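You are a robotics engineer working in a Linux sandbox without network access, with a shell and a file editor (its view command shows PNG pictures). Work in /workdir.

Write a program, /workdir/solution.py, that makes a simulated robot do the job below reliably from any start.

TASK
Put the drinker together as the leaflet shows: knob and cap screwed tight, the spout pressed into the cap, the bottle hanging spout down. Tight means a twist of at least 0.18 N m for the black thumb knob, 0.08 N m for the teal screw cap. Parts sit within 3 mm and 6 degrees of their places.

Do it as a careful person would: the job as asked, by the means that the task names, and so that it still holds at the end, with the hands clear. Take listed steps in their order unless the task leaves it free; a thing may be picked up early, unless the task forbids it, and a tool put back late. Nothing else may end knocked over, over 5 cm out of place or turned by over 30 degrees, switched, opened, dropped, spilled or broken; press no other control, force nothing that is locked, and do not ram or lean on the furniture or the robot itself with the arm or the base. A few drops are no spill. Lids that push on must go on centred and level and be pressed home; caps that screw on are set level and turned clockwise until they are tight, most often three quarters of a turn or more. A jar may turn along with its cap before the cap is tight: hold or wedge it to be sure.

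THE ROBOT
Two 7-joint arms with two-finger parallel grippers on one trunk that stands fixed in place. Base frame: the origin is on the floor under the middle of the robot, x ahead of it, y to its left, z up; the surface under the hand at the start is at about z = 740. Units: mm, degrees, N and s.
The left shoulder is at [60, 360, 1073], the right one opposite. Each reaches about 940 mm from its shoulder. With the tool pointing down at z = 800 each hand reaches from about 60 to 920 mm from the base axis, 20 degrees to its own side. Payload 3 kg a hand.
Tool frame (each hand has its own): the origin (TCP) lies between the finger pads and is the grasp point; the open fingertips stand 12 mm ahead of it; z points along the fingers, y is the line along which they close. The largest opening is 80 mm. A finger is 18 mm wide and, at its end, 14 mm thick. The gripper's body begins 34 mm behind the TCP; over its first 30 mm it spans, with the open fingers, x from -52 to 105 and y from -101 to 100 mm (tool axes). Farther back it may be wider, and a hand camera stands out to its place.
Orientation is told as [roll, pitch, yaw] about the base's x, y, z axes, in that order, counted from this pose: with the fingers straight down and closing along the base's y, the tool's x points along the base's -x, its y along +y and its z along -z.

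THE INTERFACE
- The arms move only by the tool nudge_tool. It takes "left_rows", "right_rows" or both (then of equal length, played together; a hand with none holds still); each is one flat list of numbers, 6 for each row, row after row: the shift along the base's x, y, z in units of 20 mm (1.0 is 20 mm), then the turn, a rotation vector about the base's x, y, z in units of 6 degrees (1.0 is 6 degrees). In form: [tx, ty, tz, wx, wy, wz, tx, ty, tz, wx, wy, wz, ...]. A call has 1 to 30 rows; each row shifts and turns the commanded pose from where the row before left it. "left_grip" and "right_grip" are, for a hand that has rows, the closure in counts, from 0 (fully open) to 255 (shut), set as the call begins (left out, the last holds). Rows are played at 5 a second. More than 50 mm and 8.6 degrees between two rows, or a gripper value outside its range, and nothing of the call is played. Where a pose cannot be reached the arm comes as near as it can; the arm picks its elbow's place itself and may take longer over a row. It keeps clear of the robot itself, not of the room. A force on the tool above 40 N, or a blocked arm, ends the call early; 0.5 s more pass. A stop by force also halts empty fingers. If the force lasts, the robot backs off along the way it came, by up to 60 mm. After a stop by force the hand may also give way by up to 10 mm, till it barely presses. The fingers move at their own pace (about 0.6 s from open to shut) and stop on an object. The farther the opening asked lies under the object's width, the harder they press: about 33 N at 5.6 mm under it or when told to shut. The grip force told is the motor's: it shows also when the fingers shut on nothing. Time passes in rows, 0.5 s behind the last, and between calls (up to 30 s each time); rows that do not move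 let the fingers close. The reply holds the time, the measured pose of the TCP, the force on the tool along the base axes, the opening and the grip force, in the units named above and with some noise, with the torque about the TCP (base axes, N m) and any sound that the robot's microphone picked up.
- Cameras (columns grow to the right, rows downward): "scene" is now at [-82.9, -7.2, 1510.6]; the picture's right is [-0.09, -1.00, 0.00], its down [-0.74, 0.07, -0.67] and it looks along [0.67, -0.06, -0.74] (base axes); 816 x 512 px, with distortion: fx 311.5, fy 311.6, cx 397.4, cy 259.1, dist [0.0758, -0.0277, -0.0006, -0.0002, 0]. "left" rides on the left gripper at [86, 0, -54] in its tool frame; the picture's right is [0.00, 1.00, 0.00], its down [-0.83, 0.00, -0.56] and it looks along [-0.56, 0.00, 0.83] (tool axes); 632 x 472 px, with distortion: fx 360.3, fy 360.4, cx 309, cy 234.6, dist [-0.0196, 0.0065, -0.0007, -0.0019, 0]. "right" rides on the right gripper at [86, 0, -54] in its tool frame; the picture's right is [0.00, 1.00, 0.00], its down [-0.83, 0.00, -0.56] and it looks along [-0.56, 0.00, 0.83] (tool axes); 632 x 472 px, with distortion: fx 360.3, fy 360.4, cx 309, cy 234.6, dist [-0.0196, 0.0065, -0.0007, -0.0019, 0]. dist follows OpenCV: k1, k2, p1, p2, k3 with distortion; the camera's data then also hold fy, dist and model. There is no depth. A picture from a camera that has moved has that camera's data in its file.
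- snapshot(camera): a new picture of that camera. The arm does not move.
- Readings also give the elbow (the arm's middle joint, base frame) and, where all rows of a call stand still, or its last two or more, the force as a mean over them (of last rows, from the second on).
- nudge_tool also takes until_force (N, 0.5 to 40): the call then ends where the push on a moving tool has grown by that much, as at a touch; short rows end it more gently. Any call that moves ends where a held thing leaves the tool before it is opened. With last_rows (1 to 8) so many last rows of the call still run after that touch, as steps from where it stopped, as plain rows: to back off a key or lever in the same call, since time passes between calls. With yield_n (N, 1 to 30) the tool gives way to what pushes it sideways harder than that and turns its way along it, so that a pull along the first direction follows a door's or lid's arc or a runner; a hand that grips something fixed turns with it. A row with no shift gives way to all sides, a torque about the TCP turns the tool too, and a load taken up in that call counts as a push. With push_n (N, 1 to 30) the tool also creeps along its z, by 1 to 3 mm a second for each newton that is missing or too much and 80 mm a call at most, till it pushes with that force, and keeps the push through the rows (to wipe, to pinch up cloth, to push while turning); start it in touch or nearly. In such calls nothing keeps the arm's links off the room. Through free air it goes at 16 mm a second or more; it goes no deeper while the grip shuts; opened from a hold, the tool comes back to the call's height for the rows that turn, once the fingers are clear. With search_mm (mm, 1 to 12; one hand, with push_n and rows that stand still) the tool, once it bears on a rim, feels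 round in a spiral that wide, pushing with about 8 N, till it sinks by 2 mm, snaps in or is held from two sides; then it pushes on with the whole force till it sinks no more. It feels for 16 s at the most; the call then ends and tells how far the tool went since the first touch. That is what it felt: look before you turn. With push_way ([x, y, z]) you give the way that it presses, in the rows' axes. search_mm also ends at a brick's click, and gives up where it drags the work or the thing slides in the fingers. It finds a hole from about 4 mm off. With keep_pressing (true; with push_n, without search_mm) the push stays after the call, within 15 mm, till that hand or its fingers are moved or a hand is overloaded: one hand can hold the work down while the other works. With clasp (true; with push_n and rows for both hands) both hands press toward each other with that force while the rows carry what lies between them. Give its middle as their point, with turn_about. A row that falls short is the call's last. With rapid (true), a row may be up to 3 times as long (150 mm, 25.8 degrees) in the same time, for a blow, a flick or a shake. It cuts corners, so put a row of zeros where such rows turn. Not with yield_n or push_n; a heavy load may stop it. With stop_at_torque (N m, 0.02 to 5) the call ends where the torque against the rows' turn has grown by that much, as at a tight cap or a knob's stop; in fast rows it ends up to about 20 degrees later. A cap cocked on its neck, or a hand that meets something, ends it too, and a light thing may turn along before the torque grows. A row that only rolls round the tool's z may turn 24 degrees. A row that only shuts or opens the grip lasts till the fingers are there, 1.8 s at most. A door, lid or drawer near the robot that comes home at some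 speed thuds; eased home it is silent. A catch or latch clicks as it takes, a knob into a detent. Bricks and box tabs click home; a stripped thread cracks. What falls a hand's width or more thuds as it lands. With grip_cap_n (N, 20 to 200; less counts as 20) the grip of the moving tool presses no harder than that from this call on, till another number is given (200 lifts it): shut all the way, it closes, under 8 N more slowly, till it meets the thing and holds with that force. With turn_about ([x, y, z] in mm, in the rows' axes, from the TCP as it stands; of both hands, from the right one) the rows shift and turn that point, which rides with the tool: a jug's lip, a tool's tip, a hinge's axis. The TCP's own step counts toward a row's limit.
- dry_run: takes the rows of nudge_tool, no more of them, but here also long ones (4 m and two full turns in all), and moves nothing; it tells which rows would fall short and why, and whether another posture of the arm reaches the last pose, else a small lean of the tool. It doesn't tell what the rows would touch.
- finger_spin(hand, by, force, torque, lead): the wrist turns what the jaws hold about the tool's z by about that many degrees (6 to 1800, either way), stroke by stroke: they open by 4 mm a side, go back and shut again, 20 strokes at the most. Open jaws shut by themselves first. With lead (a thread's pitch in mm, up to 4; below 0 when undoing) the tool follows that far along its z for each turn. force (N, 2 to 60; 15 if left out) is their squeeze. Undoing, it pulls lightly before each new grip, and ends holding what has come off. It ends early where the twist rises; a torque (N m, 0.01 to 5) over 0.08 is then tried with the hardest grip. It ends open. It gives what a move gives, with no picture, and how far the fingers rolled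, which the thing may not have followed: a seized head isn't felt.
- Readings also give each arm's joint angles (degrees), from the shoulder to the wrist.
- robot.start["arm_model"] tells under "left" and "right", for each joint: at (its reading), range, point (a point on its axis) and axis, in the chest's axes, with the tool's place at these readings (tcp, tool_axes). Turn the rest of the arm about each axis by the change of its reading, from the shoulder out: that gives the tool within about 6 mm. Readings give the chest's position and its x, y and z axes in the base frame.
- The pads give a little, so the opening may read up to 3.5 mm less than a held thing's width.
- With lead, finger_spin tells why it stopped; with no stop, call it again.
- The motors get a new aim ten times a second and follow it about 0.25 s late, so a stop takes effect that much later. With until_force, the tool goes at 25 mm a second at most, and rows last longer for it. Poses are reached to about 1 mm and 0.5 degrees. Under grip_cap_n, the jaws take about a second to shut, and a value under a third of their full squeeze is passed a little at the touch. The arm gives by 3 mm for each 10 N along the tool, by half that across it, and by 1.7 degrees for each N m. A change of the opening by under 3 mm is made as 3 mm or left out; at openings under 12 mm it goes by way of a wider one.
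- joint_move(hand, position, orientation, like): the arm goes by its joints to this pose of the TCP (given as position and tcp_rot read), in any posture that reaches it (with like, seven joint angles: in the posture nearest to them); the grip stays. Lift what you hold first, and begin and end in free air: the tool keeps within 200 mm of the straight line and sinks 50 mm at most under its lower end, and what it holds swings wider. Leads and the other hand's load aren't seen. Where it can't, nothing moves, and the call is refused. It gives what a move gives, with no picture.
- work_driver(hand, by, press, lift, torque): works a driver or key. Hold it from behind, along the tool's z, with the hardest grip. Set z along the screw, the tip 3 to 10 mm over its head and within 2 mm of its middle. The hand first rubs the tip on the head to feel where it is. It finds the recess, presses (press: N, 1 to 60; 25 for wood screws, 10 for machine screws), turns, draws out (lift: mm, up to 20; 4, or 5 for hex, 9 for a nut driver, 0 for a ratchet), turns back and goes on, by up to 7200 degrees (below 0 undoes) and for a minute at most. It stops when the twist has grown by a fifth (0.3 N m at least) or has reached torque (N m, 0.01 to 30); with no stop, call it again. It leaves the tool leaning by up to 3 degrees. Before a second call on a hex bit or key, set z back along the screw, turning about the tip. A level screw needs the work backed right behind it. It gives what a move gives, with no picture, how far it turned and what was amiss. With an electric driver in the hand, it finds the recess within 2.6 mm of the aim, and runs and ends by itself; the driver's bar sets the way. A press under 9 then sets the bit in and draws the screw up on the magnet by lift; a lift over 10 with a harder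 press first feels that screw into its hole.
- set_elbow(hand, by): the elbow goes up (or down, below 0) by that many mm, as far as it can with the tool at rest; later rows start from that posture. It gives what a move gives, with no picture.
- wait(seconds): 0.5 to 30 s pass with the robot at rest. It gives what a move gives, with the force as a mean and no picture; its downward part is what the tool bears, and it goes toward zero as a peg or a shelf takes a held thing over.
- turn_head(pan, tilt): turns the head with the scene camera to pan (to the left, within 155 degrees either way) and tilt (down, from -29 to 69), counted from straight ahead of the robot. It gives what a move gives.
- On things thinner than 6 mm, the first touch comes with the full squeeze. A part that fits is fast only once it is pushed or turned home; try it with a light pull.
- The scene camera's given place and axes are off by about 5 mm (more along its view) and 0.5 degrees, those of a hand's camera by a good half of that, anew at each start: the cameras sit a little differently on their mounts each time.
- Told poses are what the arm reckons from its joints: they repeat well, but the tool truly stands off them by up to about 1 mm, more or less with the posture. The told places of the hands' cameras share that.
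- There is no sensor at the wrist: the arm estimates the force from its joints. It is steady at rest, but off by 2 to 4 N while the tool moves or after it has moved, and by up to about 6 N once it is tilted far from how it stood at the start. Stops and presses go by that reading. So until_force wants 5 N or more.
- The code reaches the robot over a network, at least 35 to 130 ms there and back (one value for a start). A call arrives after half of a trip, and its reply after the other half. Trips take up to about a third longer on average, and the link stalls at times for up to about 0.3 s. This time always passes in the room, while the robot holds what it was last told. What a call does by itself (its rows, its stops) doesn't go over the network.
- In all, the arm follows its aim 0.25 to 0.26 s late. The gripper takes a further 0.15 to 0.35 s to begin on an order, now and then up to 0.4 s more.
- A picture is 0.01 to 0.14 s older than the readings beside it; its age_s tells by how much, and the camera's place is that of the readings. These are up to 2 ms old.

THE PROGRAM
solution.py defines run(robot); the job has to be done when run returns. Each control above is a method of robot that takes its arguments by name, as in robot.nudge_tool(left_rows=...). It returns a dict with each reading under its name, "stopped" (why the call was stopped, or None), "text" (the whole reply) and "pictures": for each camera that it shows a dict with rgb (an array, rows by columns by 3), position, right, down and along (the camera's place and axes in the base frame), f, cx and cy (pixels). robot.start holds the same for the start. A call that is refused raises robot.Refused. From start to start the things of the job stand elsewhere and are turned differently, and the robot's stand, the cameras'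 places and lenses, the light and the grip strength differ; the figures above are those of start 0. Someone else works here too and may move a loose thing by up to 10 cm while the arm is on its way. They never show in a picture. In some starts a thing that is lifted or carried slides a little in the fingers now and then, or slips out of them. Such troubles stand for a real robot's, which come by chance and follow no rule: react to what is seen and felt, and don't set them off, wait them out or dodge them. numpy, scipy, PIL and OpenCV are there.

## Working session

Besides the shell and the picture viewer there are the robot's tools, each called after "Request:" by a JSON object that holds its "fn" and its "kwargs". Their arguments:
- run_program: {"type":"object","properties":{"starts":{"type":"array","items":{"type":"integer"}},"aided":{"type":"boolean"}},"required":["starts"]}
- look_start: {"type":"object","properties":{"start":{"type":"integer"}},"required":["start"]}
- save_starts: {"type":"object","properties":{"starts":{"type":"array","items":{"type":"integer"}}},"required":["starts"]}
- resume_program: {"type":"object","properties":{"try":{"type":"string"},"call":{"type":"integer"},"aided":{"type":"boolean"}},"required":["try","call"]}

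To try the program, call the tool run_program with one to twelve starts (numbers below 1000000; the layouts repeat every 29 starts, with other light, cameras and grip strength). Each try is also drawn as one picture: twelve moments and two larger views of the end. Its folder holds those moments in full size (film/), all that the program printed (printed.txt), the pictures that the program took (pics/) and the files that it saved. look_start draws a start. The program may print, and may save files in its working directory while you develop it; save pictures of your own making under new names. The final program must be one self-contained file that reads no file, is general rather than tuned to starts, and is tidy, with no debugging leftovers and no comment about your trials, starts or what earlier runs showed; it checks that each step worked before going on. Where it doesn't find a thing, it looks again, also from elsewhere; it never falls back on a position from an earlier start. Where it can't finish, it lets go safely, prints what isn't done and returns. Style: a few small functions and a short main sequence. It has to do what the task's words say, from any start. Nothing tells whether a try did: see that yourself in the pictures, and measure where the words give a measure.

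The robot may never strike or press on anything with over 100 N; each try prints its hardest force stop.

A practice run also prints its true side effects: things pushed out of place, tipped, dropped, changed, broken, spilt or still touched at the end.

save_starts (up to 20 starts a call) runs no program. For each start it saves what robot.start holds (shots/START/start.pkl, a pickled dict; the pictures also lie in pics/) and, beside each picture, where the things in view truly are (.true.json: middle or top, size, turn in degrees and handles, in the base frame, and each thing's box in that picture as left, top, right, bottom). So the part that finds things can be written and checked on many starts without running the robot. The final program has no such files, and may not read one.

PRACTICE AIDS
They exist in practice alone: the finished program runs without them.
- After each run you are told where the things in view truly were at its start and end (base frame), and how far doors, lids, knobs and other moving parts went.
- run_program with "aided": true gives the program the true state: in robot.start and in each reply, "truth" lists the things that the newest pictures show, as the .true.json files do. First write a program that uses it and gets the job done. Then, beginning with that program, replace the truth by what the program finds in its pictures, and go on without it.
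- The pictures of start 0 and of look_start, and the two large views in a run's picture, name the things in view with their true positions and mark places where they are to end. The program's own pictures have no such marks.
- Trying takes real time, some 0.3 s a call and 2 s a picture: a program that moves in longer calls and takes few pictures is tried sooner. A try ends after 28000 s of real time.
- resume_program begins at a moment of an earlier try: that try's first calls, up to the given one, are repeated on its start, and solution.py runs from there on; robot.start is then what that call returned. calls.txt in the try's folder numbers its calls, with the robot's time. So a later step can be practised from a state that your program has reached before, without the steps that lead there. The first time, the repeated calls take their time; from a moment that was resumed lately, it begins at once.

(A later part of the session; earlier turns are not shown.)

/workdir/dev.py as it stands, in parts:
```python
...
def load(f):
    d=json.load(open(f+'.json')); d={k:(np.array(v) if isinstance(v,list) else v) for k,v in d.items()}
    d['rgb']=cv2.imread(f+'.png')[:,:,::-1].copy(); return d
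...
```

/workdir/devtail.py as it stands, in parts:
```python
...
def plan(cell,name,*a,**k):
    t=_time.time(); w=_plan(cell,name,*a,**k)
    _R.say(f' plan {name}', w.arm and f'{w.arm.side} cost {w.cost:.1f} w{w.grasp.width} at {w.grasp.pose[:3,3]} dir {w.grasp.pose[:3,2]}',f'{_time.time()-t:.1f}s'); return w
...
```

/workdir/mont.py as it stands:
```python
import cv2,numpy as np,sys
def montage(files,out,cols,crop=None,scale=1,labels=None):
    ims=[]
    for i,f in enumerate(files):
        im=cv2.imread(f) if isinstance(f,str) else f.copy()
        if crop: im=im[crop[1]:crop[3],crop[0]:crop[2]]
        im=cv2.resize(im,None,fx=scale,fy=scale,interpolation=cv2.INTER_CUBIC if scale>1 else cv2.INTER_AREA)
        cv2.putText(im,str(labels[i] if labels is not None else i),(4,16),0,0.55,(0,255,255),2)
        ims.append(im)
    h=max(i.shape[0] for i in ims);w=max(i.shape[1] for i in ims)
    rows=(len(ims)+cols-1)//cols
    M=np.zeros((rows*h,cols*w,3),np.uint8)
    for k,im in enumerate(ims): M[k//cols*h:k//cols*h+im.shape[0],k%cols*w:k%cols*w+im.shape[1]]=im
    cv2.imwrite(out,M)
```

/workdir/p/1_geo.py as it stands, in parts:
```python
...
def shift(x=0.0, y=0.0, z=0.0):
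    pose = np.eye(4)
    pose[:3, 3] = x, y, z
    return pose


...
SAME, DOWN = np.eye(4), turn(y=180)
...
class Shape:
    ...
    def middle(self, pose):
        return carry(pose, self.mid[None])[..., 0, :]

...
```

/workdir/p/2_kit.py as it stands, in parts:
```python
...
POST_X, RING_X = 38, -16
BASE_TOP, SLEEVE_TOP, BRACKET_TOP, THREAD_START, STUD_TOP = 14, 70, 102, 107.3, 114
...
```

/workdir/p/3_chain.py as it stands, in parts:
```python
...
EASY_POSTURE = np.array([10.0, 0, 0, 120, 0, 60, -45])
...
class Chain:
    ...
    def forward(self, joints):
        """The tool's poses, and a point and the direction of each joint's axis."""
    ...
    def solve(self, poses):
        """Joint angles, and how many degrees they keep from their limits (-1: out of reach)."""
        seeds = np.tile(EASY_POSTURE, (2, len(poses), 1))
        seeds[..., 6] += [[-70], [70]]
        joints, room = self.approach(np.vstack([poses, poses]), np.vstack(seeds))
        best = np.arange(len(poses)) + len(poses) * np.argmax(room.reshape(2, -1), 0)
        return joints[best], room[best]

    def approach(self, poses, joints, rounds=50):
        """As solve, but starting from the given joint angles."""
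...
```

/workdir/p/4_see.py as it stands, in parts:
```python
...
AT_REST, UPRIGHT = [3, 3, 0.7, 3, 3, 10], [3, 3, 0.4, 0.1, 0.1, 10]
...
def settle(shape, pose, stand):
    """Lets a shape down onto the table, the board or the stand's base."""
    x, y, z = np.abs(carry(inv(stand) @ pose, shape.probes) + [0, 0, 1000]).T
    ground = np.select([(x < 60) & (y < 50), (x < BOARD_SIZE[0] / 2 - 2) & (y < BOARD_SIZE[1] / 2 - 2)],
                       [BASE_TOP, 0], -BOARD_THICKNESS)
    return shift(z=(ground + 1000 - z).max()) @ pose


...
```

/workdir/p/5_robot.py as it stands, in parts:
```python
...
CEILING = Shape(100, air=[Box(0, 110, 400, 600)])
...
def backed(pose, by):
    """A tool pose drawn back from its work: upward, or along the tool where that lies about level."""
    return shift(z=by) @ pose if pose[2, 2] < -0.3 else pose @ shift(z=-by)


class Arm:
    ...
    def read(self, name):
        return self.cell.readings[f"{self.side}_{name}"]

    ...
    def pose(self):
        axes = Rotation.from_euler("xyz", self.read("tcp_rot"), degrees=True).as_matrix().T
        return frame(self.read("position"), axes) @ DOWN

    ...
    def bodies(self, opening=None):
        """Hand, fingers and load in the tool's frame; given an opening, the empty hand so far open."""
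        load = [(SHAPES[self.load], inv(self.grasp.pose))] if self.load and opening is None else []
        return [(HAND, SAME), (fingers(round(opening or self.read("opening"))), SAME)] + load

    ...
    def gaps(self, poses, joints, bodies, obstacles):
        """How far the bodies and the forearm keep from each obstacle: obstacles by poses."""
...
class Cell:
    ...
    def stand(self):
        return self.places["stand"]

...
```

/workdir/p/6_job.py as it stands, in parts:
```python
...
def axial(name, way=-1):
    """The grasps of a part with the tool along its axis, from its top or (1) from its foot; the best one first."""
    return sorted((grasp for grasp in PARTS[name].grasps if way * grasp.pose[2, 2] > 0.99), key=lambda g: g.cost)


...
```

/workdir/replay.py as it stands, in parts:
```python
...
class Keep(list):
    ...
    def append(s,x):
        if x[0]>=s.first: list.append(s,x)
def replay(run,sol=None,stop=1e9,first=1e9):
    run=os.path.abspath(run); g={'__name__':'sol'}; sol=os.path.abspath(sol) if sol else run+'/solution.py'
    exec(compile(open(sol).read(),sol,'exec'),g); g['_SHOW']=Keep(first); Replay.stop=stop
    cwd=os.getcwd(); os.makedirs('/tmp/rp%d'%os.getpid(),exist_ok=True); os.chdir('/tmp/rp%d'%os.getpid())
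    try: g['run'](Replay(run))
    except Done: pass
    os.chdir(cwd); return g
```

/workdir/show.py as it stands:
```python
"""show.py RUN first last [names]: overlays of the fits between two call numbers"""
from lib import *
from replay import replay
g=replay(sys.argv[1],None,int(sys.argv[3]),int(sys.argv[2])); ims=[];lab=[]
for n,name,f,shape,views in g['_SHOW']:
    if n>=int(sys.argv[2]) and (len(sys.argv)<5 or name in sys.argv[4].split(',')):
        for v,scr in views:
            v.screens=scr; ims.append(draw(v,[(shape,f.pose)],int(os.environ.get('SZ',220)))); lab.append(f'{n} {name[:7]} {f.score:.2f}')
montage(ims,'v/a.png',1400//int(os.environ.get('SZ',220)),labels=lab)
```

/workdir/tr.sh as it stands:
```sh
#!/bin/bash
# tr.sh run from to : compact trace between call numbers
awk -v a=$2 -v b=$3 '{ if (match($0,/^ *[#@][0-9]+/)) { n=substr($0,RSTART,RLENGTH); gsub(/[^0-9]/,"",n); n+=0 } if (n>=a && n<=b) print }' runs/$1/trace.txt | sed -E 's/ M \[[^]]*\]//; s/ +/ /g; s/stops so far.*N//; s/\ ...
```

```bash
cd /workdir && ./tr.sh 025_start106 165 191; echo; ./tr.sh 025_start107 180 189; echo; ./tr.sh 025_start93 262 292
```

```text
 @165 judge bracket n0 v1 score 0.55 err [0.1 -0.3 -1.3] tilt 0/0 at [528. -39. 898.]
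 in hand bracket: origin [-19.9 -0.7 23.5] change [-0. 0. 0.1] turn [0.2 0. -0.1]
 @165 judge stand n1 v1 score 0.44 err [0.4 0.2 -1.1] tilt 0/0 at [523. -40. 814.]
 #166 joint r [564.1 -38.8 907.7] [0.1 44.3 -1.4] F [1.2 1.7 -1.2] op 26.8 
 #167 nudge r [563.4 -39.2 856.7] [0.2 44.4 -1.3] F [1.4 2.6 2.1] op 26.8 {'until_force': 6} 
 #168 nudge r [563.6 -39.1 855.6] [0.2 44.4 -1.3] F [2.7 1.6 -0.4] op 37.8 {'right_grip': 133} 
 #169 nudge r [563.8 -39.2 885.5] [0.2 44.4 -1.3] F [2.3 1.6 -1.9] op 37.8 
 #170 nudge r [563.7 -39. 891.8] [0.2 44.4 -1.3] F [2.8 2.4 -2.4] op 37.8 
 #171 joint r [545.1 -68.6 985.6] [-0.1 5.1 120.1] F [-2.1 2.3 -0.1] op 37.8 
 #174 joint r [530.4 -43.3 989.5] [-0.2 20. -60.4] F [-0.2 1.9 0.4] op 37.8 
 @176 judge bracket n2 v2 score 0.40 err [0.2 0.2 0.2] tilt 2/1 at [528. -40. 842.]
 #177 joint r [520. -419.8 1106.6] [0. -0.1 -0.1] F [-1.7 2.8 0.4] op 37.8 
 #178 joint l [561.1 140. 1144.1] [0.2 21.9 -0.1] F [-1.3 0.2 -1.4] op 33.8 
 #181 joint r [560.1 -220.7 1143.8] [0.1 21.9 -0.2] F [2.8 0.8 -0.5] op 37.8 
 @183 judge bottle n1 v2 score 0.53 err [0.2 -1. -1.6] tilt 1/0 at [499. -334. 807.]
 @183 judge knob n1 v2 score 0.60 err [-1.9 1.2 -0.5] tilt 2/0 at [557. 296. 765.]
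 @183 judge cap n1 v2 score 0.77 err [-0.1 0.7 -2.2] tilt 1/0 at [646. 57. 769.]
 @183 judge spout n1 v2 score 0.47 err [-0. -2.9 -3.2] tilt 94/90 at [582. -195. 765.]
 #184 joint r [519.8 -420.5 1107. ] [0.1 0.1 -0.2] F [-0.4 1. 1.5] op 37.8 
 #185 joint l [539.9 325.2 908.3] [-0.1 4.9 -59.9] F [0.7 -0.1 0.7] op 33.8 
 #188 joint l [539.9 266.7 908.5] [-0.2 4.7 60. ] F [-0.8 -0.2 0.5] op 33.8 
 @190 judge knob n13 v2 score 0.61 err [-0.2 0.5 -0.3] tilt 0/0 at [557. 296. 765.]
 plan knob left cost 6.2 w26 at [-0. 0. 15.] dir [0. 0. -1.]
 #191 nudge l [539.8 266.7 908.5] [-0.2 4.8 59.9] F [-0.7 -0.2 0.5] op 36.8 {'left_grip': 140} 
!! TROUBLE the left arm has no clear way

 @181 judge bottle n1 v2 score 0.63 err [0.7 -0.9 -1.5] tilt 0/0 at [681. -204. 807.]
 @181 judge knob n1 v2 score 0.57 err [-0.6 0.1 -0.4] tilt 3/0 at [541. 402. 765.]
 @181 judge cap n1 v2 score 0.59 err [-0.3 -2.7 -0.9] tilt 9/0 at [578. -205. 769.]
 @181 judge spout n1 v2 score 0.52 err [-0.1 0.5 -0.8] tilt 88/90 at [570. 9. 765.]
 #182 joint r [520. -345.1 1107.6] [0.2 0.1 0.1] F [2.2 0.7 -0.2] op 70.0 
 #183 joint l [511. 419.9 908.6] [0.1 4.9 -29.9] F [-1. -2.8 0.4] op 38.5 
 #186 joint l [540. 369.1 908.4] [-0.1 4.9 89.9] F [-1.8 0.3 -3. ] op 38.5 
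 @188 judge knob n13 v2 score 0.50 err [0.2 0.3 0.8] tilt 0/0 at [541. 402. 765.]
 plan knob left cost 6.1 w26 at [-0. 0. 15.] dir [0. 0. -1.]
 #189 nudge l [540.1 368.8 908.6] [-0.1 4.9 89.8] F [-1. 0.2 -3. ] op 35.5 {'left_grip': 140} 
!! TROUBLE the left arm has no clear way

 #264 joint r [510.6 -269.7 1144.1] [-0.2 21.9 -0.3] F [0.1 -2.6 1.7] op 39.1 
 @266 judge bottle n1 v2 score 0.59 err [-0.3 -1.1 -1.9] tilt 0/0 at [404. -403. 807.]
 @266 judge cap n1 v2 score 0.56 err [-1.1 -0.1 -0.9] tilt 4/0 at [355. -254. 769.]
 @266 judge spout n1 v2 score 0.50 err [0.6 -0.2 -1.6] tilt 90/90 at [594. -93. 765.]
 #267 joint l [472.6 355.1 1106.5] [0. 0. 0.] F [1. -1.6 -0.2] op 37.8 
 #268 joint r [407.6 -404.9 952.6] [0. 20.2 -0.2] F [1.5 -0.6 1.5] op 39.1 
 #271 joint r [464.2 -439.7 935.1] [0.1 -10. 150. ] F [0.7 -0.8 1.2] op 39.1 
 @273 judge bottle n11 v2 score 0.49 err [-0.1 0. -0.1] tilt 0/0 at [404. -403. 807.]
 #274 joint l [511. 90.2 1143.6] [0. 21.8 0.1] F [1.9 -0.2 -0.3] op 37.8 
 #277 joint r [510.4 -270.4 1144.1] [-0.1 22. -0.1] F [1.3 -0.2 0.4] op 39.1 
 @279 judge bottle n1 v2 score 0.57 err [-0.3 -0.6 -0.2] tilt 0/0 at [404. -403. 807.]
 @279 judge cap n1 v2 score 0.53 err [-1.1 -0. -0.9] tilt 5/0 at [355. -254. 769.]
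 @279 judge spout n1 v2 score 0.46 err [0.6 -0.2 -1.4] tilt 90/90 at [594. -93. 765.]
 #280 joint l [472.7 355.2 1107.1] [0.1 0.1 -0.1] F [1. -1.1 1.2] op 37.8 
 #281 joint r [413.2 -220.4 898. ] [-0.1 -10.1 -150. ] F [0.7 0. 0.9] op 39.1 
 #284 joint r [356.6 -252.6 915.6] [-0.1 19.8 30. ] F [-0.3 0.8 0.9] op 39.1 
 @286 judge cap n11 v2 score 0.51 err [-0. 0.2 0.1] tilt 0/0 at [355. -254. 769.]
 plan cap right cost 13.2 w30 at [-0. 0. 15.] dir [0. 0. -1.]
 #287 nudge r [356.6 -252.5 915.4] [-0.1 19.8 30.1] F [-0.1 0.8 0.8] op 39.1 {'right_grip': 127} 
 #288 nudge r [356.3 -252.9 1191.6] [-0.1 19.7 30.1] F [1.2 -0.6 0.5] op 39.1 
 #289 joint r [341.1 -228.4 991.8] [58.9 23.6 127.9] F [1.6 0. 0.5] op 39.1 
 #290 joint r [300.7 -170.6 981. ] [27.6 -45.7 -158.8] F [0.8 1.6 0.4] op 39.1 
 #291 joint r [354.5 -254.3 1192.4] [0. 0.1 -90. ] F [0.6 0.1 0.6] op 39.1 
 REFUSED joint_move {'hand': 'right', 'position': [354.9605470601512, -253.81918645322133, 802.2419091346012], 'orientation': [0.01748157850044147, 0.010346557077001162, -90.09242538810737], 'like': [-74.790977
!! TROUBLE joint_move was refused: it found no way there; nothing moved
```

```bash
cd /workdir && ./tr.sh 025_start112 255 288; cat lib.py | head -60; cat ed.py
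```

```text
 @256 judge cap n11 v2 score 0.54 err [0.4 -0.2 0.7] tilt 0/0 at [355. -146. 769.]
 plan cap right cost 8.5 w30 at [-0. 0. 15.] dir [0. 0. -1.]
 #257 nudge r [424.7 -146.8 899.9] [0. -10.1 -179.8] F [-2.9 0.3 -0.6] op 39.8 {'right_grip': 127} 
 #258 nudge r [425. -146.3 1172.5] [0. -10. -179.8] F [-3.8 0.3 -1.5] op 39.8 
 #259 joint r [398.6 -191.1 955.1] [46.9 11.9 78.8] F [-2.8 1.2 -0.6] op 39.8 
 #260 joint r [403. -251.4 956.9] [-31.7 29.8 -48.2] F [-2.7 1.4 -1.8] op 39.8 
 #261 joint r [355.7 -146. 1172.3] [0.1 0.1 -119.8] F [-4. 0.2 -1.9] op 39.8 
 #262 joint r [355. -146.8 803. ] [0. 0. -120.] F [-3.6 2.4 0.3] op 39.8 
 @264 judge cap n1 v1 score 0.54 err [-0. -0.2 0.5] tilt 0/0 at [355. -146. 769.]
 #265 joint r [354.9 -146.1 795.1] [0. 0. -119.9] F [-2.3 1.3 0.5] op 39.8 
 #266 nudge r [355.1 -146.4 772.5] [0. 0. -119.9] F [-2.5 2. 0.9] op 39.8 {'until_force': 8} 
 #267 nudge r [355. -146.3 772.5] [0. 0. -119.9] F [-2.9 2.1 0.7] op 28.8 {'right_grip': 255} 
 #268 nudge r [355.2 -145.9 802.3] [0. -0.1 -119.9] F [-2.9 0.8 -2.7] op 28.8 
 @270 judge cap n0 v1 score 0.41 err [0.2 0.1 0.3] tilt 0/0 at [355. -146. 799.]
 in hand cap: origin [0.1 -0.1 14.7] change [-0. -0.1 -0.1] turn [-0.1 0.2 0. ]
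 #271 nudge r [355. -146.8 1172.1] [0. 0. -120.] F [-2.8 0.1 -1.5] op 28.6 
 #272 joint r [386.9 -218.7 949.9] [-40.3 8.4 -67.5] F [-1.5 1. -0.7] op 28.6 
 #273 joint r [347.9 -113.3 941.6] [6. 42.3 26.8] F [-2.2 -0.2 -1.2] op 28.6 
 #274 joint r [324.6 -13.3 1171.7] [0. -0.3 105.7] F [-3.3 0.4 -1.8] op 28.6 
 #275 joint r [324.6 -13.3 889.8] [-0.3 0. 105.7] F [-1.3 -0.4 0.2] op 28.6 
 @277 judge cap n0 v1 score 0.30 err [-0. -1.3 0.7] tilt 4/1 at [325. -13. 884.]
 in hand cap: origin [1.8 -0. 17. ] change [1.8 0. 2.3] turn [-0. 3.4 0. ]
 @277 judge bottle n1 v1 score 0.44 err [-0.1 0.1 0. ] tilt 0/0 at [325. -13. 807.]
 #278 joint r [324.5 -12.3 885.6] [-0.1 -3.6 105.2] F [-2.7 -1. -0.3] op 28.6 
 @280 judge cap n0 v1 score 0.30 err [0.8 -0.9 1.1] tilt 0/4 at [324. -12. 879.]
 in hand cap: origin [1.8 -0. 17.1] change [-0. 0. 0.] turn [-0. -0. 0.]
 @280 judge bottle n1 v1 score 0.47 err [0. 0.3 0.1] tilt 0/0 at [325. -13. 807.]
 #281 joint r [324.5 -12.2 885.4] [-0.1 -3.5 105.3] F [-2.8 -1.1 -0.6] op 28.6 
 #282 nudge r [324.7 -12.1 868.8] [-0.1 -3.5 105.3] F [-3.8 -0.6 0.9] op 28.6 {'until_force': 6} row 9: touch
 #283 finge r [325.5 -11.6 864.8] [-1.1 -3.3 125.3] F [-3.9 0.3 0.1] op 0.0 {'by': 450, 'torque': 0.1, 'lead': 3} heard: thud | fingers rolled: 160.0 | strokes: 2 | stopped: the grip shut on nothing
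 #284 joint r [324.9 -12.4 862.1] [0. 0.3 125.7] F [-2.9 1.8 0.7] op 0.0 
 #285 nudge r [325. -12.4 862.2] [-0.1 0.2 125.7] F [-2.8 1.9 0.6] op 0.0 {'right_grip': 255} 
!! TROUBLE the fingers did not close on the cap as they should
 #286 nudge l [473.2 405. 1106.9] [0.1 0.1 0.1] F [-1.3 -0.5 -1.9] op 48.8 {'left_grip': 99} 
 #287 nudge r [325. -12.4 862.2] [-0.1 0.2 125.7] F [-2.9 2. 0.5] op 9.9 {'right_grip': 223} 
 #288 nudge r [324.9 -12.4 912.4] [-0.1 0.2 125.7] F [-1.9 3.1 -2. ] op 9.9 
import os,glob,time,sys,pickle
for _f in sorted(glob.glob('/workdir/p/[0-9]*.py')): exec(compile(open(_f).read(),_f,'exec'))
from mont import montage
np.set_printoptions(precision=2,suppress=True,linewidth=200)
NAMES={'drinker stand':'stand','teal screw cap':'cap','steel spout':'spout','drinker bottle':'bottle','ring bracket':'bracket','square wooden sleeve':'sleeve','steel drip dish':'dish','black thumb knob':'knob'}
def draw(view,things,s=3,pad=15,gamma=.75,full=False):
    px=np.vstack([view.pixels(sh.hull,P) for sh,P in things])
    lo=np.clip(px.min(0)-pad,0,view.limit).astype(int); hi=np.clip(px.max(0)+pad,0,view.limit).astype(int)
    if full: lo=np.zeros(2,int); hi=view.limit
    if (hi-lo).min()<4: return np.zeros((20,20,3),np.uint8)
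    if s>20: s=s/(hi-lo).max()
    im=(255*(view.rgb[lo[1]:hi[1],lo[0]:hi[0],::-1]/255)**gamma).astype(np.uint8)
    im=cv2.resize(im,None,fx=s,fy=s,interpolation=cv2.INTER_CUBIC)
    for sh,P in things:
        p,t=view.edges(sh,P)
        for u in (view.pixels(p,P)-lo+.5)*s-.5: cv2.circle(im,tuple(np.round(u*16).astype(int)),10,(255,0,255),-1,cv2.LINE_AA,4)
    return cv2.rotate(im,cv2.ROTATE_180)
def sub(f,*pairs):
    s=open(f).read()
    for a,b in pairs:
        assert s.count(a)==1,(f,a,s.count(a))
        s=s.replace(a,b)
    open(f,'w').write(s)
```

```bash
cd /workdir && cat > t40.py <<'E'
import sys,numpy as np,gc
from replay import replay
g=replay('runs/025_start106',None,191)
cell=[o for o in gc.get_objects() if type(o).__name__=='Cell'][0]
globals().update({k:v for k,v in g.items() if not k.startswith('__')})
arm=cell.arms[0]
print(arm.chain.range.T)
print('now',arm.read('joint angles'))
w=plan(cell,'knob',cell.stand@shift(POST_X,0,THREAD_START),axial('knob'))
goal=backed(w.pose,30); print(goal)
seeds = np.tile(EASY_POSTURE, (2,1)); seeds[:,6]+=[-70,70]
print(arm.chain.approach(np.array([goal,goal]),seeds))
final=arm.chain.solve(goal[None])[0][0]; print(final)
obstacles = arm.obstacles() + [(CEILING, cell.stand)]
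for height in cell.stand[2, 3] + np.arange(135, 450, 60):
    start, end = (shift(z=max(0, height - pose[2, 3])) @ pose for pose in (arm.aim, goal))
    joints, room = arm.chain.approach(np.array([start, end]), np.array([arm.read("joint angles"), final]))
    rises = start[2, 3] > arm.aim[2, 3] + 1
    path = np.linspace(joints[0] if rises else arm.read("joint angles"), joints[1], 13)
    poses = arm.chain.forward(path)[0]
    print(height,joints,room,arm.gaps(poses, path, arm.bodies(), obstacles).min(1))
import pickle; pickle.dump((cell.readings['arm_model'] if 'arm_model' in cell.readings else None),open('/tmp/x.pkl','wb'))
E
OMP_NUM_THREADS=1 timeout 500 python3 t40.py
```

```text
Trouble: the left arm has no clear way
[[-164.  -99. -164.    6. -164.    8. -209.]
 [ 164.   99.  164.  174.  164.  179.  119.]]
now [14.3, 5.7, -4.2, 138.1, 8.1, 37.9, 63.7]
[[  0.6  -0.8  -0.  556.8]
 [ -0.8  -0.6  -0.  296.5]
 [ -0.    0.   -1.  801.3]
 [  0.    0.    0.    1. ]]
(array([[ -44.1,   33.6,   46.3,  132.9,  -48.8,   32.1, -195.3],
       [  52.3,   30.1,  -40.2,  133.7,   42. ,   29. ,  101.6]]), array([13.7, 17.4]))
[ 52.3  30.1 -40.2 133.7  42.   29.  101.6]
892.0237832478336 [[ 10.4   5.7  -0.2 138.1   7.5  37.9  64. ]
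 [ 56.   13.5 -47.6 136.7  17.4  35.3 118.6]] [29.9  0.4] [30.  30.  30.  30.  30.  30.  30.  30.  30.  30.  30.   7.2]
952.0237832478336 [[ 10.2   0.6  -0.2 136.8   6.6  44.3  65.1]
 [ 21.6   1.9 -14.3 135.6   0.7  42.6 119. ]] [36.3 -1. ] [30. 30. 30. 30. 30. 30. 30. 30. 30. 30. 30. 30.]
1012.0237832478336 [[ 10.   -5.1  -0.3 133.5   5.7  53.2  66.1]
 [ -4.   -3.9  11.2 132.3   1.   51.5 119. ]] [40.5 -1. ] [30. 30. 30. 30. 30. 30. 30. 30. 30. 30. 30. 30.]
1072.0237832478338 [[  9.9  -9.1  -0.3 128.6   5.1  62.2  67. ]
 [-17.1  -8.6  23.6 127.5   4.   60.5 119. ]] [45.4 -1. ] [30. 30. 30. 30. 30. 30. 30. 30. 30. 30. 30. 30.]
1132.0237832478338 [[  9.8 -11.5  -0.4 122.1   4.7  71.   67.7]
 [-23.3 -11.8  28.5 121.    6.   69.5 119. ]] [51.3 -1. ] [30. 30. 30. 30. 30. 30. 30. 30. 30. 30. 30. 30.]
1192.0237832478338 [[  9.7 -12.3  -0.4 114.1   4.5  79.7  68.3]
 [-25.2 -12.9  29.3 113.1   6.4  78.3 119. ]] [50.7 -1. ] [30. 30. 30. 30. 30. 30. 30. 30. 30. 30. 30. 30.]
```

```bash
cd /workdir && cat > t41.py <<'E'
import pickle,glob,numpy as np
np.set_printoptions(precision=0,suppress=True,linewidth=200)
for run,a,b in(('025_start112',255,276),('025_start93',284,293)):
    log=pickle.load(open(f'runs/{run}/log.pkl','rb'))
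    for i in range(a,b):
        n,k,r=log[i]
        if n in('joint_move','nudge_tool'):
            print(i,n,np.array(k.get('like',[])), '->', np.array(r['right_joint angles']) if not isinstance(r,str) else r, '' if isinstance(r,str) else r['right_elbow'])
print(log[0][2]['arm_model']['right'])
E
python3 t41.py; ls runs/025_start112 runs/025_start112/film; ls runs | tail -3
```

```text
257 nudge_tool [] -> [  34.    0.   -5.  146.    7.   43. -157.] [133.1, -320.0, 1388.9]
258 nudge_tool [] -> [  27.  -19.    1.  122.    5.   86. -153.] [36.9, -370.8, 1399.1]
259 joint_move [ 62.  13. -44. 126.  20.  93. -67.] -> [ 64.  13. -46. 126.  20.  94. -67.] [170.0, -273.1, 1368.0]
260 joint_move [ 95.  45. -88. 129.  35. 102.  19.] -> [ 96.  42. -88. 129.  34. 100.  20.] [121.8, -137.8, 1304.0]
261 joint_move [ 129.   77. -132.  132.   50.  110.  105.] -> [ 128.   78. -132.  132.   50.  110.  104.] [-75.1, -88.9, 1194.9]
262 joint_move [119.  34. -68. 155.  72.  33. 106.] -> [118.  31. -67. 155.  70.  31. 107.] [36.9, -153.9, 1326.0]
265 joint_move [118.  32. -67. 155.  70.  31. 107.] -> [114.  31. -63. 154.  71.  29. 107.] [48.0, -153.0, 1325.0]
266 nudge_tool [] -> [108.  34. -56. 152.  77.  28. 102.] [57.0, -134.1, 1308.1]
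267 nudge_tool [] -> [108.  34. -56. 152.  77.  28. 102.] [57.0, -134.0, 1309.0]
268 nudge_tool [] -> [116.  29. -65. 155.  68.  28. 109.] [47.9, -162.1, 1332.0]
271 nudge_tool [] -> [ 131.   74. -132.  132.   48.  108.  106.] [-85.0, -101.9, 1211.0]
272 joint_move [103.  44. -88. 130.  33.  98.  52.] -> [104.  42. -88. 131.  33.  97.  53.] [90.0, -132.0, 1305.0]
273 joint_move [ 78.  11. -44. 129.  17.  87.  -0.] -> [ 74.  10. -40. 129.  16.  86.   0.] [142.8, -263.1, 1374.0]
274 joint_move [ 52. -22.   0. 127.   0.  75. -53.] -> [ 51. -22.   1. 127.   1.  75. -54.] [30.9, -394.0, 1396.9]
275 joint_move [ 51.   0.   1. 150.   0.  30. -53.] -> [ 50.   0.   3. 150.  -0.  30. -53.] [111.0, -293.0, 1388.3]
284 joint_move [ 21. -13.  -0. 157.  -4.  56.  -6.] -> [ 19. -13.   2. 157.  -3.  56.  -7.] [66.1, -355.0, 1400.1]
287 nudge_tool [] -> [ 20. -13.   2. 157.  -3.  56.  -7.] [66.1, -355.0, 1400.1]
288 nudge_tool [] -> [ 21. -31.   1. 129.  -3. 102.  -9.] [-24.8, -391.1, 1387.1]
289 joint_move [-11.   7.  47. 131. -17. 106. -71.] -> [-11.   7.  47. 130. -17. 106. -71.] [163.9, -318.9, 1380.0]
290 joint_move [ -43.   44.   93.  133.  -31.  110. -133.] -> [ -43.   44.   93.  133.  -31.  111. -132.] [276.1, -446.8, 1302.1]
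291 joint_move [ -75.   81.  139.  135.  -45.  115. -195.] -> [ -82.   75.  140.  136.  -41.  109. -201.] [151.0, -638.9, 1216.2]
292 joint_move [ -75.   34.   74.  162.  -79.   33. -197.] -> it found no way there; nothing moved 
{'at': [16.39, -0.92, 7.91, 121.0, 0.16, 59.91, 24.21], 'range': [[-164.0, 164.0], [-99.0, 99.0], [-164.0, 164.0], [6.0, 174.0], [-164.0, 164.0], [-33.0, 179.0], [-209.0, 119.0]], 'point': [[60.0, -360.0, 0.0], [60.0, -360.0, 0.0], [55.1, -361.4, 316.0], [130.3, -327.5, 317.3], [471.0, -174.0, 196.1], [471.0, -174.0, 196.1], [551.2, -137.9, 89.1]], 'axis': [[0.0, 0.0, 1.0], [-0.2821, 0.9594, 0.0], [-0.0154, -0.0045, 0.9999], [-0.4115, 0.9114, -0.0022], [0.789, 0.355, -0.5014], [-0.4102, 0.912, 0.0002], [-0.0002, 0.0001, -1.0]], 'slides': [False, False, False, False, False, False, False], 'tcp': [551.2, -137.9, -10.9], 'tool_axes': [[-1.0, -0.0001, 0.0002], [-0.0001, 1.0, 0.0001], [-0.0002, 0.0001, -1.0]]}
runs/025_start112:
calls.txt
film
film.png
log.pkl
pics
printed.txt
solution.py
trace.txt

runs/025_start112/film:
00_0s.png
01_20s.png
02_75s.png
03_99s.png
04_144s.png
05_186s.png
06_259s.png
07_322s.png
08_538s.png
09_669s.png
10_869s.png
11_922s.png
025_start92
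025_start93
025_start97
```

```bash
cd /workdir && grep -n "knob" runs/025_start108/trace.txt | head -20 | cut -c1-170; SZ=330 OMP_NUM_THREADS=1 timeout 500 python3 show.py runs/025_start108 165 206 knob; python3 - <<'E'
import json,glob
for s in range(29):
    for f in glob.glob(f'shots/{s}/pics/*scene*.true.json'):
        t=json.load(open(f)); t=t if isinstance(t,list) else t.get('things',t)
        print(s,[(x['name'].split()[-1],x.get('tilt')) for x in t if x.get('tilt',0)>5 and 'leaflet' not in x['name']],end='; ')
E
```

```text
14: @17 judge knob n15 v2 score 0.44 err [-2.4 -1.8 -0.1] tilt 0/180 at [817. 272. 748.] 3.4s
32: @44 judge knob n1 v2 score 0.40 err [-1.3 -0.1 -2.5] tilt 1/180 at [817. 272. 748.] 0.2s
69: @84 judge knob n1 v2 score 0.40 err [-1.3 -0.5 -2.4] tilt 4/180 at [817. 272. 748.] 0.1s
110: @129 judge knob n1 v2 score 0.39 err [-0.5  0.1 -2.8] tilt 2/180 at [817. 272. 748.] 0.1s
145: @169 judge knob n1 v2 score 0.35 err [-1.  -0.6 -2.3] tilt 1/180 at [817. 272. 748.] 0.2s
153: @178 judge knob n13 v2 score 0.41 err [-0.7  0.8 -2.4] tilt 0/180 at [817. 272. 748.] 1.5s
154: plan knob left cost 4.3 w26 at [-0.  0. 18.] dir [ 0.  0. -1.] 0.7s
158: @183 judge knob n1 v1 score 0.45 err [-0.7  1.6 -2.5] tilt 0/180 at [817. 272. 748.] 0.2s
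163: @189 judge knob n0 v1 score 0.37 err [-0.4  1.6 -2.7] tilt 0/180 at [817. 272. 778.] 0.4s
164: in hand knob: origin [-0.3  0.1 18.2] change [0.1 0.1 0.2] turn [ 0.  -0.3  0. ]
168: @194 judge knob n0 v1 score 0.30 err [ 0.   2.  -3.1] tilt 0/180 at [661.   8. 893.] 1.0s
169: in hand knob: origin [-0.3  0.1 18.2] change [0. 0. 0.] turn [0. 0. 0.]
179: @206 judge knob n2 v2 score 0.34 err [-0.3  0.4 -4.9] tilt 0/179 at [661.  10. 868.] 0.4s
180:!! TROUBLE the knob does not sit well
186: @214 judge knob n1 v2 score 0.36 err [-0.2 -0.5 -5.3] tilt 1/179 at [661.  10. 868.] 0.1s
192: @221 judge knob n13 v2 score 0.22 err [-0.1  0.5 -4.7] tilt 0/179 at [661.  10. 868.] 1.1s
193: plan knob left cost 8.5 w26 at [-0.  0. 15.] dir [ 0.  0. -1.] 0.6s
196: @225 judge knob n1 v1 score 0.25 err [ 0.1  0.5 -4.5] tilt 0/179 at [661.  10. 868.] 0.2s
208: @240 judge knob n2 v2 score 0.28 err [-0.1  0.4 -4.9] tilt 1/180 at [661.  10. 868.] 0.4s
209:!! TROUBLE the knob does not sit well
Trouble: the knob does not sit well
0 [('spout', 90)]; 1 [('bracket', 18), ('spout', 90)]; 2 [('bracket', 18), ('spout', 90)]; 3 [('bracket', 18), ('spout', 90)]; 4 [('spout', 90)]; 5 [('bracket', 18), ('spout', 90)]; 6 [('bracket', 32), ('spout', 90)]; 7 [('bracket', 18), ('spout', 90)]; 8 [('bracket', 18), ('spout', 90)]; 9 [('bracket', 18), ('spout', 90)]; 10 [('sleeve', 90), ('bracket', 18), ('spout', 90)]; 11 [('bracket', 18), ('spout', 90)]; 12 [('bracket', 18), ('spout', 90)]; 13 [('bracket', 30), ('spout', 90)]; 14 [('bracket', 18), ('spout', 90)]; 15 [('bracket', 18), ('spout', 90)]; 16 [('bracket', 18), ('spout', 90)]; 17 [('bracket', 18), ('spout', 90)]; 18 [('bracket', 18), ('spout', 90)]; 19 [('spout', 90)]; 20 [('bracket', 25), ('spout', 90)]; 21 [('knob', 180), ('spout', 90)]; 22 [('bracket',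 18), ('spout', 90)]; 23 [('bracket', 18), ('spout', 90)]; 24 [('bracket', 6), ('spout', 90)]; 25 [('bracket', 32), ('spout', 90)]; 26 [('bracket', 18), ('spout', 90)]; 27 [('bracket', 18), ('spout', 90)]; 28 [('spout', 90)]; 
```

View /workdir/v/a.png

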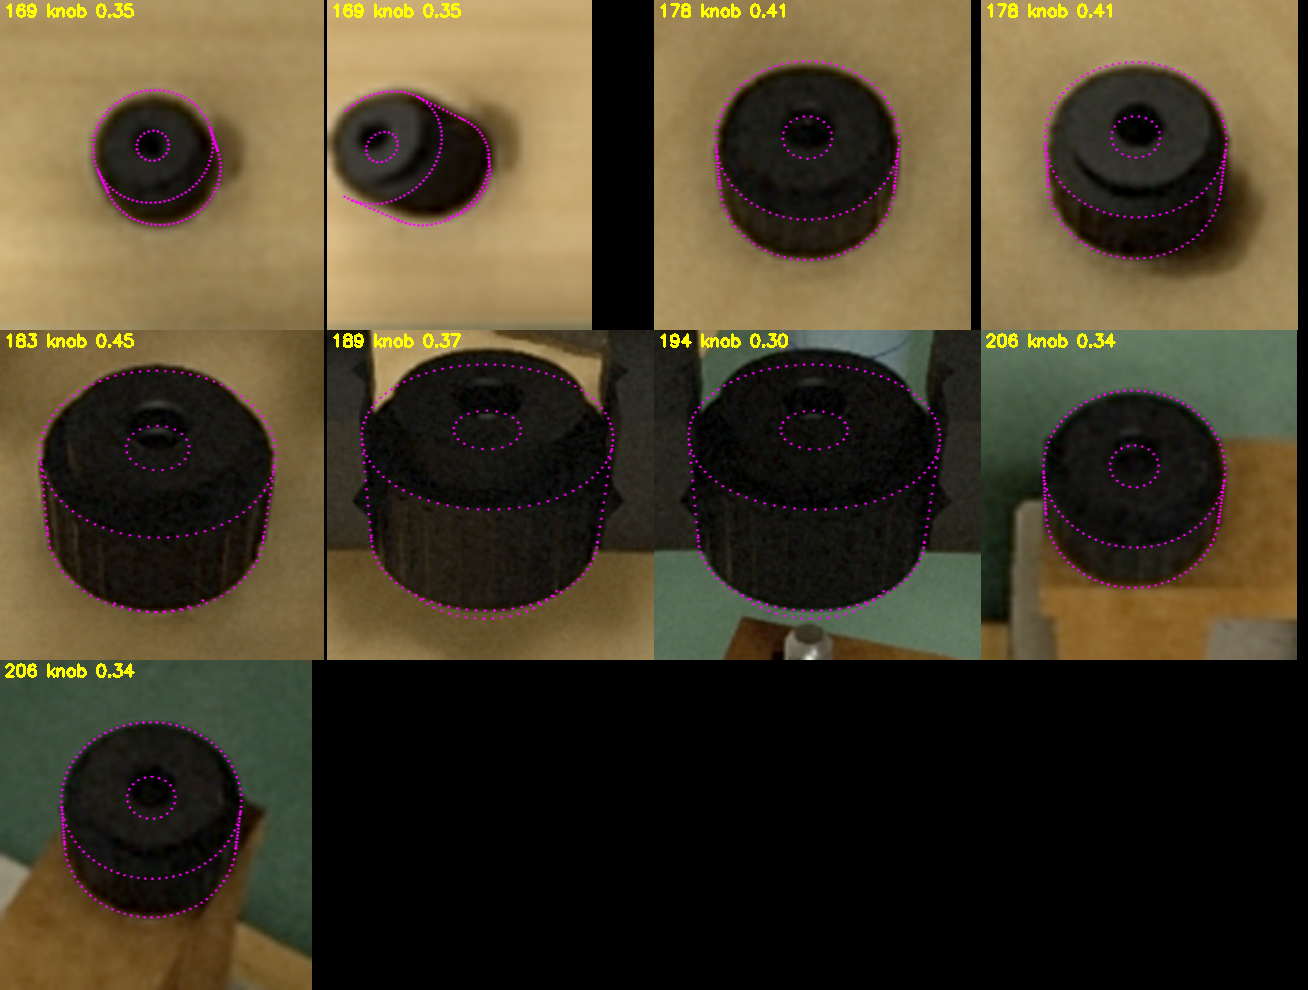

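```bash
cd /workdir && cat > t42.py <<'E'
import sys,numpy as np,gc,pickle
from replay import replay
run,a,b=sys.argv[1],int(sys.argv[2]),int(sys.argv[3])
g=replay('runs/'+run,None,b,a)
cell=[o for o in gc.get_objects() if type(o).__name__=='Cell'][0]
globals().update({k:v for k,v in g.items() if not k.startswith('__')})
g['_QUIET'][0]=1
for n,name,f,shape,views in g['_SHOW']:
    if name=='knob' and abs(f.pose[2,2])>.99 and f.pose[2,3]<790:
        for v,s in views: v.screens=s
        vs=[v for v,s in views]; out=[]
        for lie in (SAME,DOWN):
            p=settle(shape,shift(*shape.middle(f.pose)-shape.middle(lie))@lie,cell.stand)
            s,q=g['_judge'](shape,[p],vs,UPRIGHT); out.append(f'{s:.2f} dz {q[2,3]-p[2,3]:.1f}' if q is not None else 'none')
        print(run,n,len(vs),out)
E
for r in "025_start108 160 190" "025_start106 170 191"; do OMP_NUM_THREADS=1 timeout 500 python3 t42.py $r & done; wait;  for r in "025_start107 170 189" "025_start100 160 200"; do OMP_NUM_THREADS=1 timeout 500 python3 t42.py $r & done; wait
```

```text
<function run at 0x7f95f0222840> 169 2 ['0.31 dz -0.8', '0.36 dz -0.3']
<function run at 0x7f95f0222840> 178 2 ['0.39 dz -2.3', '0.50 dz 0.3']
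<function run at 0x7f95f0222840> 183 1 ['0.41 dz -0.8', '0.45 dz -0.2']
<function run at 0x7f95f0222840> 189 1 ['0.01 dz -0.1', '0.01 dz -0.0']
Trouble: the left arm has no clear way
<function run at 0x7f4c9b526840> 183 2 ['0.58 dz -0.0', '0.36 dz 0.0']
<function run at 0x7f4c9b526840> 190 2 ['0.61 dz -0.7', '0.29 dz 1.7']
Trouble: the left arm has no clear way
<function run at 0x7fef1c682840> 181 2 ['0.56 dz 0.0', '0.34 dz 0.0']
<function run at 0x7fef1c682840> 188 2 ['0.50 dz 0.1', '0.22 dz 0.7']
<function run at 0x7f7734aba840> 170 2 ['0.30 dz -0.8', '0.19 dz 0.3']
<function run at 0x7f7734aba840> 177 2 ['0.62 dz -0.2', '0.21 dz 1.2']
<function run at 0x7f7734aba840> 183 1 ['0.49 dz -0.2', '0.21 dz 0.1']
<function run at 0x7f7734aba840> 189 1 ['0.01 dz -0.0', '0.01 dz 0.0']
```

```bash
cd /workdir && sed -e "s/name=='knob'/name=='dish'/; s/print(run,n/print(sys.argv[1],n/; s/g=replay('runs\/'+run,None,b,a)/g=replay('runs\/'+run,None,b,a)/" t42.py > t43.py && ls runs | grep 025_ | xargs -P2 -I{} sh -c 'OMP_NUM_THREADS=1 timeout 250 python3 t43.py {} 47 56' 2>&1 | grep -v Trouble
```

```text
025_start106 51 2 ['0.11 dz -0.3', '0.12 dz -0.1']
025_start100 51 2 ['0.42 dz -0.0', '0.36 dz 1.1']
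025_start100 56 1 ['0.39 dz -0.2', '0.34 dz 0.4']
025_start107 51 2 ['0.10 dz 0.3', '0.10 dz -0.1']
025_start108 51 2 ['0.40 dz -0.3', '0.35 dz 0.3']
025_start108 56 1 ['0.37 dz 0.2', '0.30 dz 0.7']
025_start111 51 2 ['0.37 dz 0.0', '0.31 dz 1.2']
025_start111 56 1 ['0.43 dz 0.2', '0.37 dz 0.8']
025_start112 51 2 ['0.48 dz -0.5', '0.40 dz 0.5']
025_start112 56 1 ['0.45 dz 0.4', '0.37 dz 1.0']
025_start88 51 2 ['0.11 dz -0.2', '0.11 dz 0.4']
025_start89 51 2 ['0.11 dz -0.1', '0.12 dz 0.2']
025_start91 51 2 ['0.40 dz -0.1', '0.36 dz 1.1']
025_start91 56 1 ['0.48 dz 0.2', '0.40 dz 0.9']
025_start92 51 2 ['0.38 dz -0.2', '0.32 dz 0.2']
025_start97 51 2 ['0.08 dz 0.1', '0.07 dz 0.1']
025_start93 51 2 ['0.41 dz -0.8', '0.34 dz 0.1']
025_start93 56 1 ['0.42 dz 0.3', '0.35 dz 1.0']
```

```bash
cd /workdir && ./tr.sh 025_start89 85 130; echo; ./tr.sh 025_start93 60 72; grep -h "judge dish n2" runs/02[45]_*/trace.txt | cut -c1-120
```

```text
 #85 nudge l [453.5 41.5 773.6] [0.1 14.6 -74.8] F [-0.9 0.6 1.3] op 49.4 {'until_force': 8} 
 #86 nudge l [453.7 41.6 773.6] [0.2 14.5 -74.8] F [0. 0.4 0.9] op 38.2 {'left_grip': 255} 
 #87 nudge l [453.8 41.3 803. ] [0.1 14.5 -74.8] F [-0.4 1. -0.7] op 38.2 
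 @89 judge dish n0 v1 score 0.31 err [0.1 -1.4 -0.2] tilt 2/1 at [454. 42. 791.]
 in hand dish: origin [-5.7 0.2 18.3] change [-1.9 0.2 2.7] turn [-0.7 -1. -0. ]
 #90 nudge l [453.5 41.5 912. ] [0.1 14.6 -74.8] F [0.3 1.2 -1.3] op 38.2 
 #91 joint l [557.9 10.7 911.6] [-0.6 16. -134.8] F [0.2 0.8 0.4] op 38.2 
 #92 joint l [557.7 11. 811.7] [-0.6 16.2 -135.1] F [0.1 0.1 0.2] op 38.2 
 @94 judge dish n0 v1 score 0.28 err [-0.8 -1.3 -0.6] tilt 0/1 at [558. 12. 800.]
 in hand dish: origin [-5.7 0.2 18.2] change [-0. -0. -0.] turn [-0.1 0. -0. ]
 @94 judge stand n1 v1 score 0.45 err [-0.4 -0.1 1. ] tilt 0/0 at [573. 10. 814.]
 #95 joint l [556.5 10.2 809.6] [-0.6 16.2 -135.1] F [0.9 0.5 0.3] op 38.2 
 #96 nudge l [556.5 10.4 789.6] [-0.7 16.2 -135.1] F [1.5 1.2 0.4] op 38.2 {'until_force': 6} 
 #97 nudge l [556.5 10.4 789.6] [-0.7 16.2 -135.1] F [1.4 1.1 -0.7] op 49.1 {'left_grip': 98} 
 #98 nudge l [556.7 10.4 819.2] [-0.7 16.2 -135.1] F [-0.2 -0.2 -0.4] op 49.1 
 #99 nudge l [556.3 10.2 891.5] [-0.7 16.1 -135.1] F [0.1 0.9 0.3] op 49.1 
 #100 joint l [556. 44. 921.7] [0.1 4.8 -89.8] F [-0.1 0.5 -0.5] op 49.1 
 #103 joint l [527. -7.1 921. ] [-0.1 5. 30.1] F [0.2 0.9 0. ] op 49.1 
 @105 judge dish n2 v2 score 0.30 err [0. -0.5 -0.2] tilt 1/0 at [557. 11. 778.]
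!! TROUBLE the dish does not sit well
 #106 nudge l [527.1 -7. 921.2] [-0.1 5. 30. ] F [0.3 0.8 0.1] op 59.2 {'left_grip': 66} 
 #107 nudge r [519.7 -395. 1106.9] [0. 0.1 0. ] F [0.9 -0.5 -1.1] op 80.0 {'right_grip': 0} 
 #108 joint l [611.4 191. 1144.1] [0. 21.9 0.1] F [0.2 0.3 -0.2] op 59.2 
 #111 joint r [611. -169.5 1144.5] [-0.1 22.1 -0.1] F [0.4 -0.8 -0.1] op 80.0 
 @113 judge bracket n1 v2 score 0.55 err [-0.5 -0.3 -1. ] tilt 18/18 at [478. 249. 766.]
 @113 judge sleeve n1 v2 score 0.66 err [-0.4 0.7 0.3] tilt 0/0 at [619. -171. 785.]
 @113 judge bottle n1 v2 score 0.57 err [-0.5 0.2 -0.5] tilt 1/0 at [465. -106. 807.]
 @113 judge dish n1 v2 score 0.30 err [-0.4 0.2 0.7] tilt 1/0 at [557. 11. 778.]
 @113 judge knob n1 v2 score 0.63 err [-0.5 -0.1 1.2] tilt 2/0 at [707. 212. 765.]
 @113 judge cap n1 v2 score 0.77 err [-0.4 0.3 0.6] tilt 1/0 at [669. -11. 769.]
 @113 judge spout n1 v2 score 0.55 err [0.2 -0. 0.2] tilt 90/90 at [447. -18. 765.]
 #114 joint r [519.7 -394.8 1106.8] [-0.1 0. 0. ] F [0. -0.8 -1.7] op 80.0 
 #115 joint l [539.8 39.9 921.5] [0.1 5.1 -60.2] F [0.3 1.4 -0.2] op 59.2 
 #118 joint l [586.1 -6.7 921.5] [-0.1 5.1 149.9] F [0.6 1.5 -0.7] op 59.2 
 @120 judge dish n5 v2 score 0.28 err [-0.4 -0.3 0.3] tilt 1/0 at [557. 11. 778.]
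 plan dish right cost 24.5 w39 at [0.8 0. 15.9] dir [-0.3 0. -1. ]
 #121 nudge r [519.4 -394.8 1106.8] [-0.1 0. 0. ] F [-0.3 -0.1 -1.4] op 49.0 {'right_grip': 98} 
 #122 joint l [519.8 405.2 1107.1] [-0.1 0.2 0. ] F [0.5 1. 0.5] op 59.2 
 #123 joint r [555.8 11.6 891.5] [-0.1 15.4 135.3] F [0.1 -1.3 -1.3] op 49.0 
 #124 joint r [556.4 11.5 817.3] [-0.1 15.4 135.1] F [-0.2 0.3 -0.4] op 49.0 
 @126 judge dish n1 v1 score 0.27 err [0.7 0. 0.1] tilt 1/0 at [557. 11. 778.]
 #127 joint r [557.3 11.6 809.4] [-0.2 15.3 135.1] F [0.1 1.2 -0.7] op 49.0 
 #128 nudge r [556.6 11.5 786.1] [-0.2 15.3 135.1] F [0.8 0.1 -1.3] op 49.0 {'until_force': 8} 
 #129 nudge r [556.5 11.6 786.4] [-0.3 15.3 135. ] F [-3.4 -1.9 3.4] op 45.2 {'right_grip': 255} 
!! TROUBLE the fingers did not close on the dish as they should
 #130 nudge l [520.1 405.2 1107. ] [-0.1 0.2 -0.1] F [-0.7 1.5 1.2] op 69.1 {'left_grip': 34} 

 #60 nudge l [463.7 63. 801.3] [0.2 14.5 -104.8] F [0.3 0.4 -1. ] op 37.4 
 @62 judge dish n0 v1 score 0.33 err [-0.2 -0.8 -0.8] tilt 1/0 at [464. 64. 794.]
 in hand dish: origin [-3.6 -0. 14.7] change [-0.2 -0. -0.3] turn [-0. -0.3 -0. ]
 #63 nudge l [463.2 63.7 891.4] [0.1 14.5 -104.8] F [-1.7 0.3 0. ] op 37.4 
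 #64 joint l [457.1 -90.6 891.8] [-0.3 15.4 -135.1] F [0.4 1.3 1.4] op 37.4 
 #65 joint l [456.9 -90.4 807.3] [0.1 15.5 -135.3] F [0.8 -0.9 -0.2] op 37.4 
 @67 judge dish n0 v1 score 0.28 err [-0.9 -0.1 -0.8] tilt 0/1 at [458. -90. 800.]
 in hand dish: origin [-3.6 0. 14.6] change [-0.1 0. -0.1] turn [-0.1 -0.2 -0. ]
 @67 judge stand n1 v1 score 0.41 err [-0.4 0.4 0.4] tilt 0/0 at [473. -90. 814.]
 #68 joint l [456.7 -90.6 805.6] [0.1 15.4 -135.2] F [0.9 -0.5 0.2] op 37.4 
 #69 nudge l [456.3 -90.3 788.6] [0. 15.4 -135.2] F [1.1 0.7 1.8] op 37.4 {'until_force': 6} row 9: touch
 #70 nudge l [460.4 -84.4 788.7] [-0.1 15.6 -134.8] F [1. 0.5 2.8] op 37.4 {'push_n': 10, 'push_way': [-0.0, -0.0, -1.0], 'search_mm': 4} the left tool went since the first touch: [3.6, 6.3, 0.0] | row 1: the f
 #71 nudge l [460.1 -84.2 788.7] [-0.1 15.5 -134.8] F [0.5 0.2 0.5] op 37.4 {'until_force': 6} row 2: touch
!! TROUBLE the dish does not go into its place
 #72 nudge r [472.8 -445.6 1106.5] [-0.1 0. 0. ] F [-0.8 0.3 0.8] op 79.7 {'right_grip': 0} 
 @79 judge dish n2 v2 score 0.29 err [ 0.6 -0.1 -0.1] tilt 1/0 at [558. -40. 778.] 0.5s
 @80 judge dish n2 v2 score 0.26 err [-0.1 -0.4  0.1] tilt 1/0 at [507. -88. 778.] 0.5s
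 @79 judge dish n2 v2 score 0.26 err [-0.6 -0.1  0.4] tilt 1/0 at [558.  12. 778.] 0.5s
 @79 judge dish n2 v2 score 0.28 err [ 0.  -0.5  0. ] tilt 5/9 at [511.   5. 781.] 0.4s
 @123 judge dish n2 v2 score 0.28 err [0.1 1.  1.2] tilt 6/10 at [502.   3. 781.] 0.6s
 @167 judge dish n2 v2 score 0.27 err [-0.3 -0.7 -0.1] tilt 3/0 at [506.  11. 778.] 0.5s
 @106 judge dish n2 v2 score 0.25 err [0.3 0.1 0.8] tilt 1/0 at [606. -88. 778.] 1.1s
 @93 judge dish n2 v2 score 0.24 err [-0.2  1.2 -0.8] tilt 2/0 at [608.  11. 778.] 1.0s
 @78 judge dish n2 v2 score 0.30 err [-0.  -0.6 -0.1] tilt 1/0 at [607. -40. 778.] 0.5s
 @92 judge dish n2 v2 score 0.29 err [-0.2  1.1 -0.5] tilt 2/0 at [507. -40. 778.] 0.5s
 @92 judge dish n2 v2 score 0.28 err [ 0.7 -0.   0.6] tilt 3/0 at [607. 110. 778.] 1.1s
 @78 judge dish n2 v2 score 0.27 err [-0.3  1.2  0.2] tilt 2/0 at [607.  10. 778.] 0.4s
 @80 judge dish n2 v2 score 0.29 err [-0.3 -0.1 -0.3] tilt 1/0 at [558. -40. 778.] 0.5s
 @78 judge dish n2 v2 score 0.29 err [-0.5  0.3 -0.2] tilt 1/0 at [457.  10. 778.] 1.6s
 @92 judge dish n2 v2 score 0.29 err [-0.4 -0.3 -0.9] tilt 0/0 at [507. -40. 778.] 0.4s
 @105 judge dish n2 v2 score 0.30 err [ 0.  -0.5 -0.2] tilt 1/0 at [557.  11. 778.] 0.4s
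 @78 judge dish n2 v2 score 0.26 err [-1.1 -1.1 -0. ] tilt 2/0 at [557. -40. 778.] 1.7s
 @79 judge dish n2 v2 score 0.27 err [-0.2  0.3  0.9] tilt 2/0 at [657.  10. 778.] 0.5s
 @119 judge dish n2 v2 score 0.24 err [0.4 0.8 0.4] tilt 3/0 at [457. -90. 778.] 1.0s
 @92 judge dish n2 v2 score 0.29 err [ 0.4  0.4 -0.2] tilt 2/0 at [507.  11. 778.] 1.5s
```

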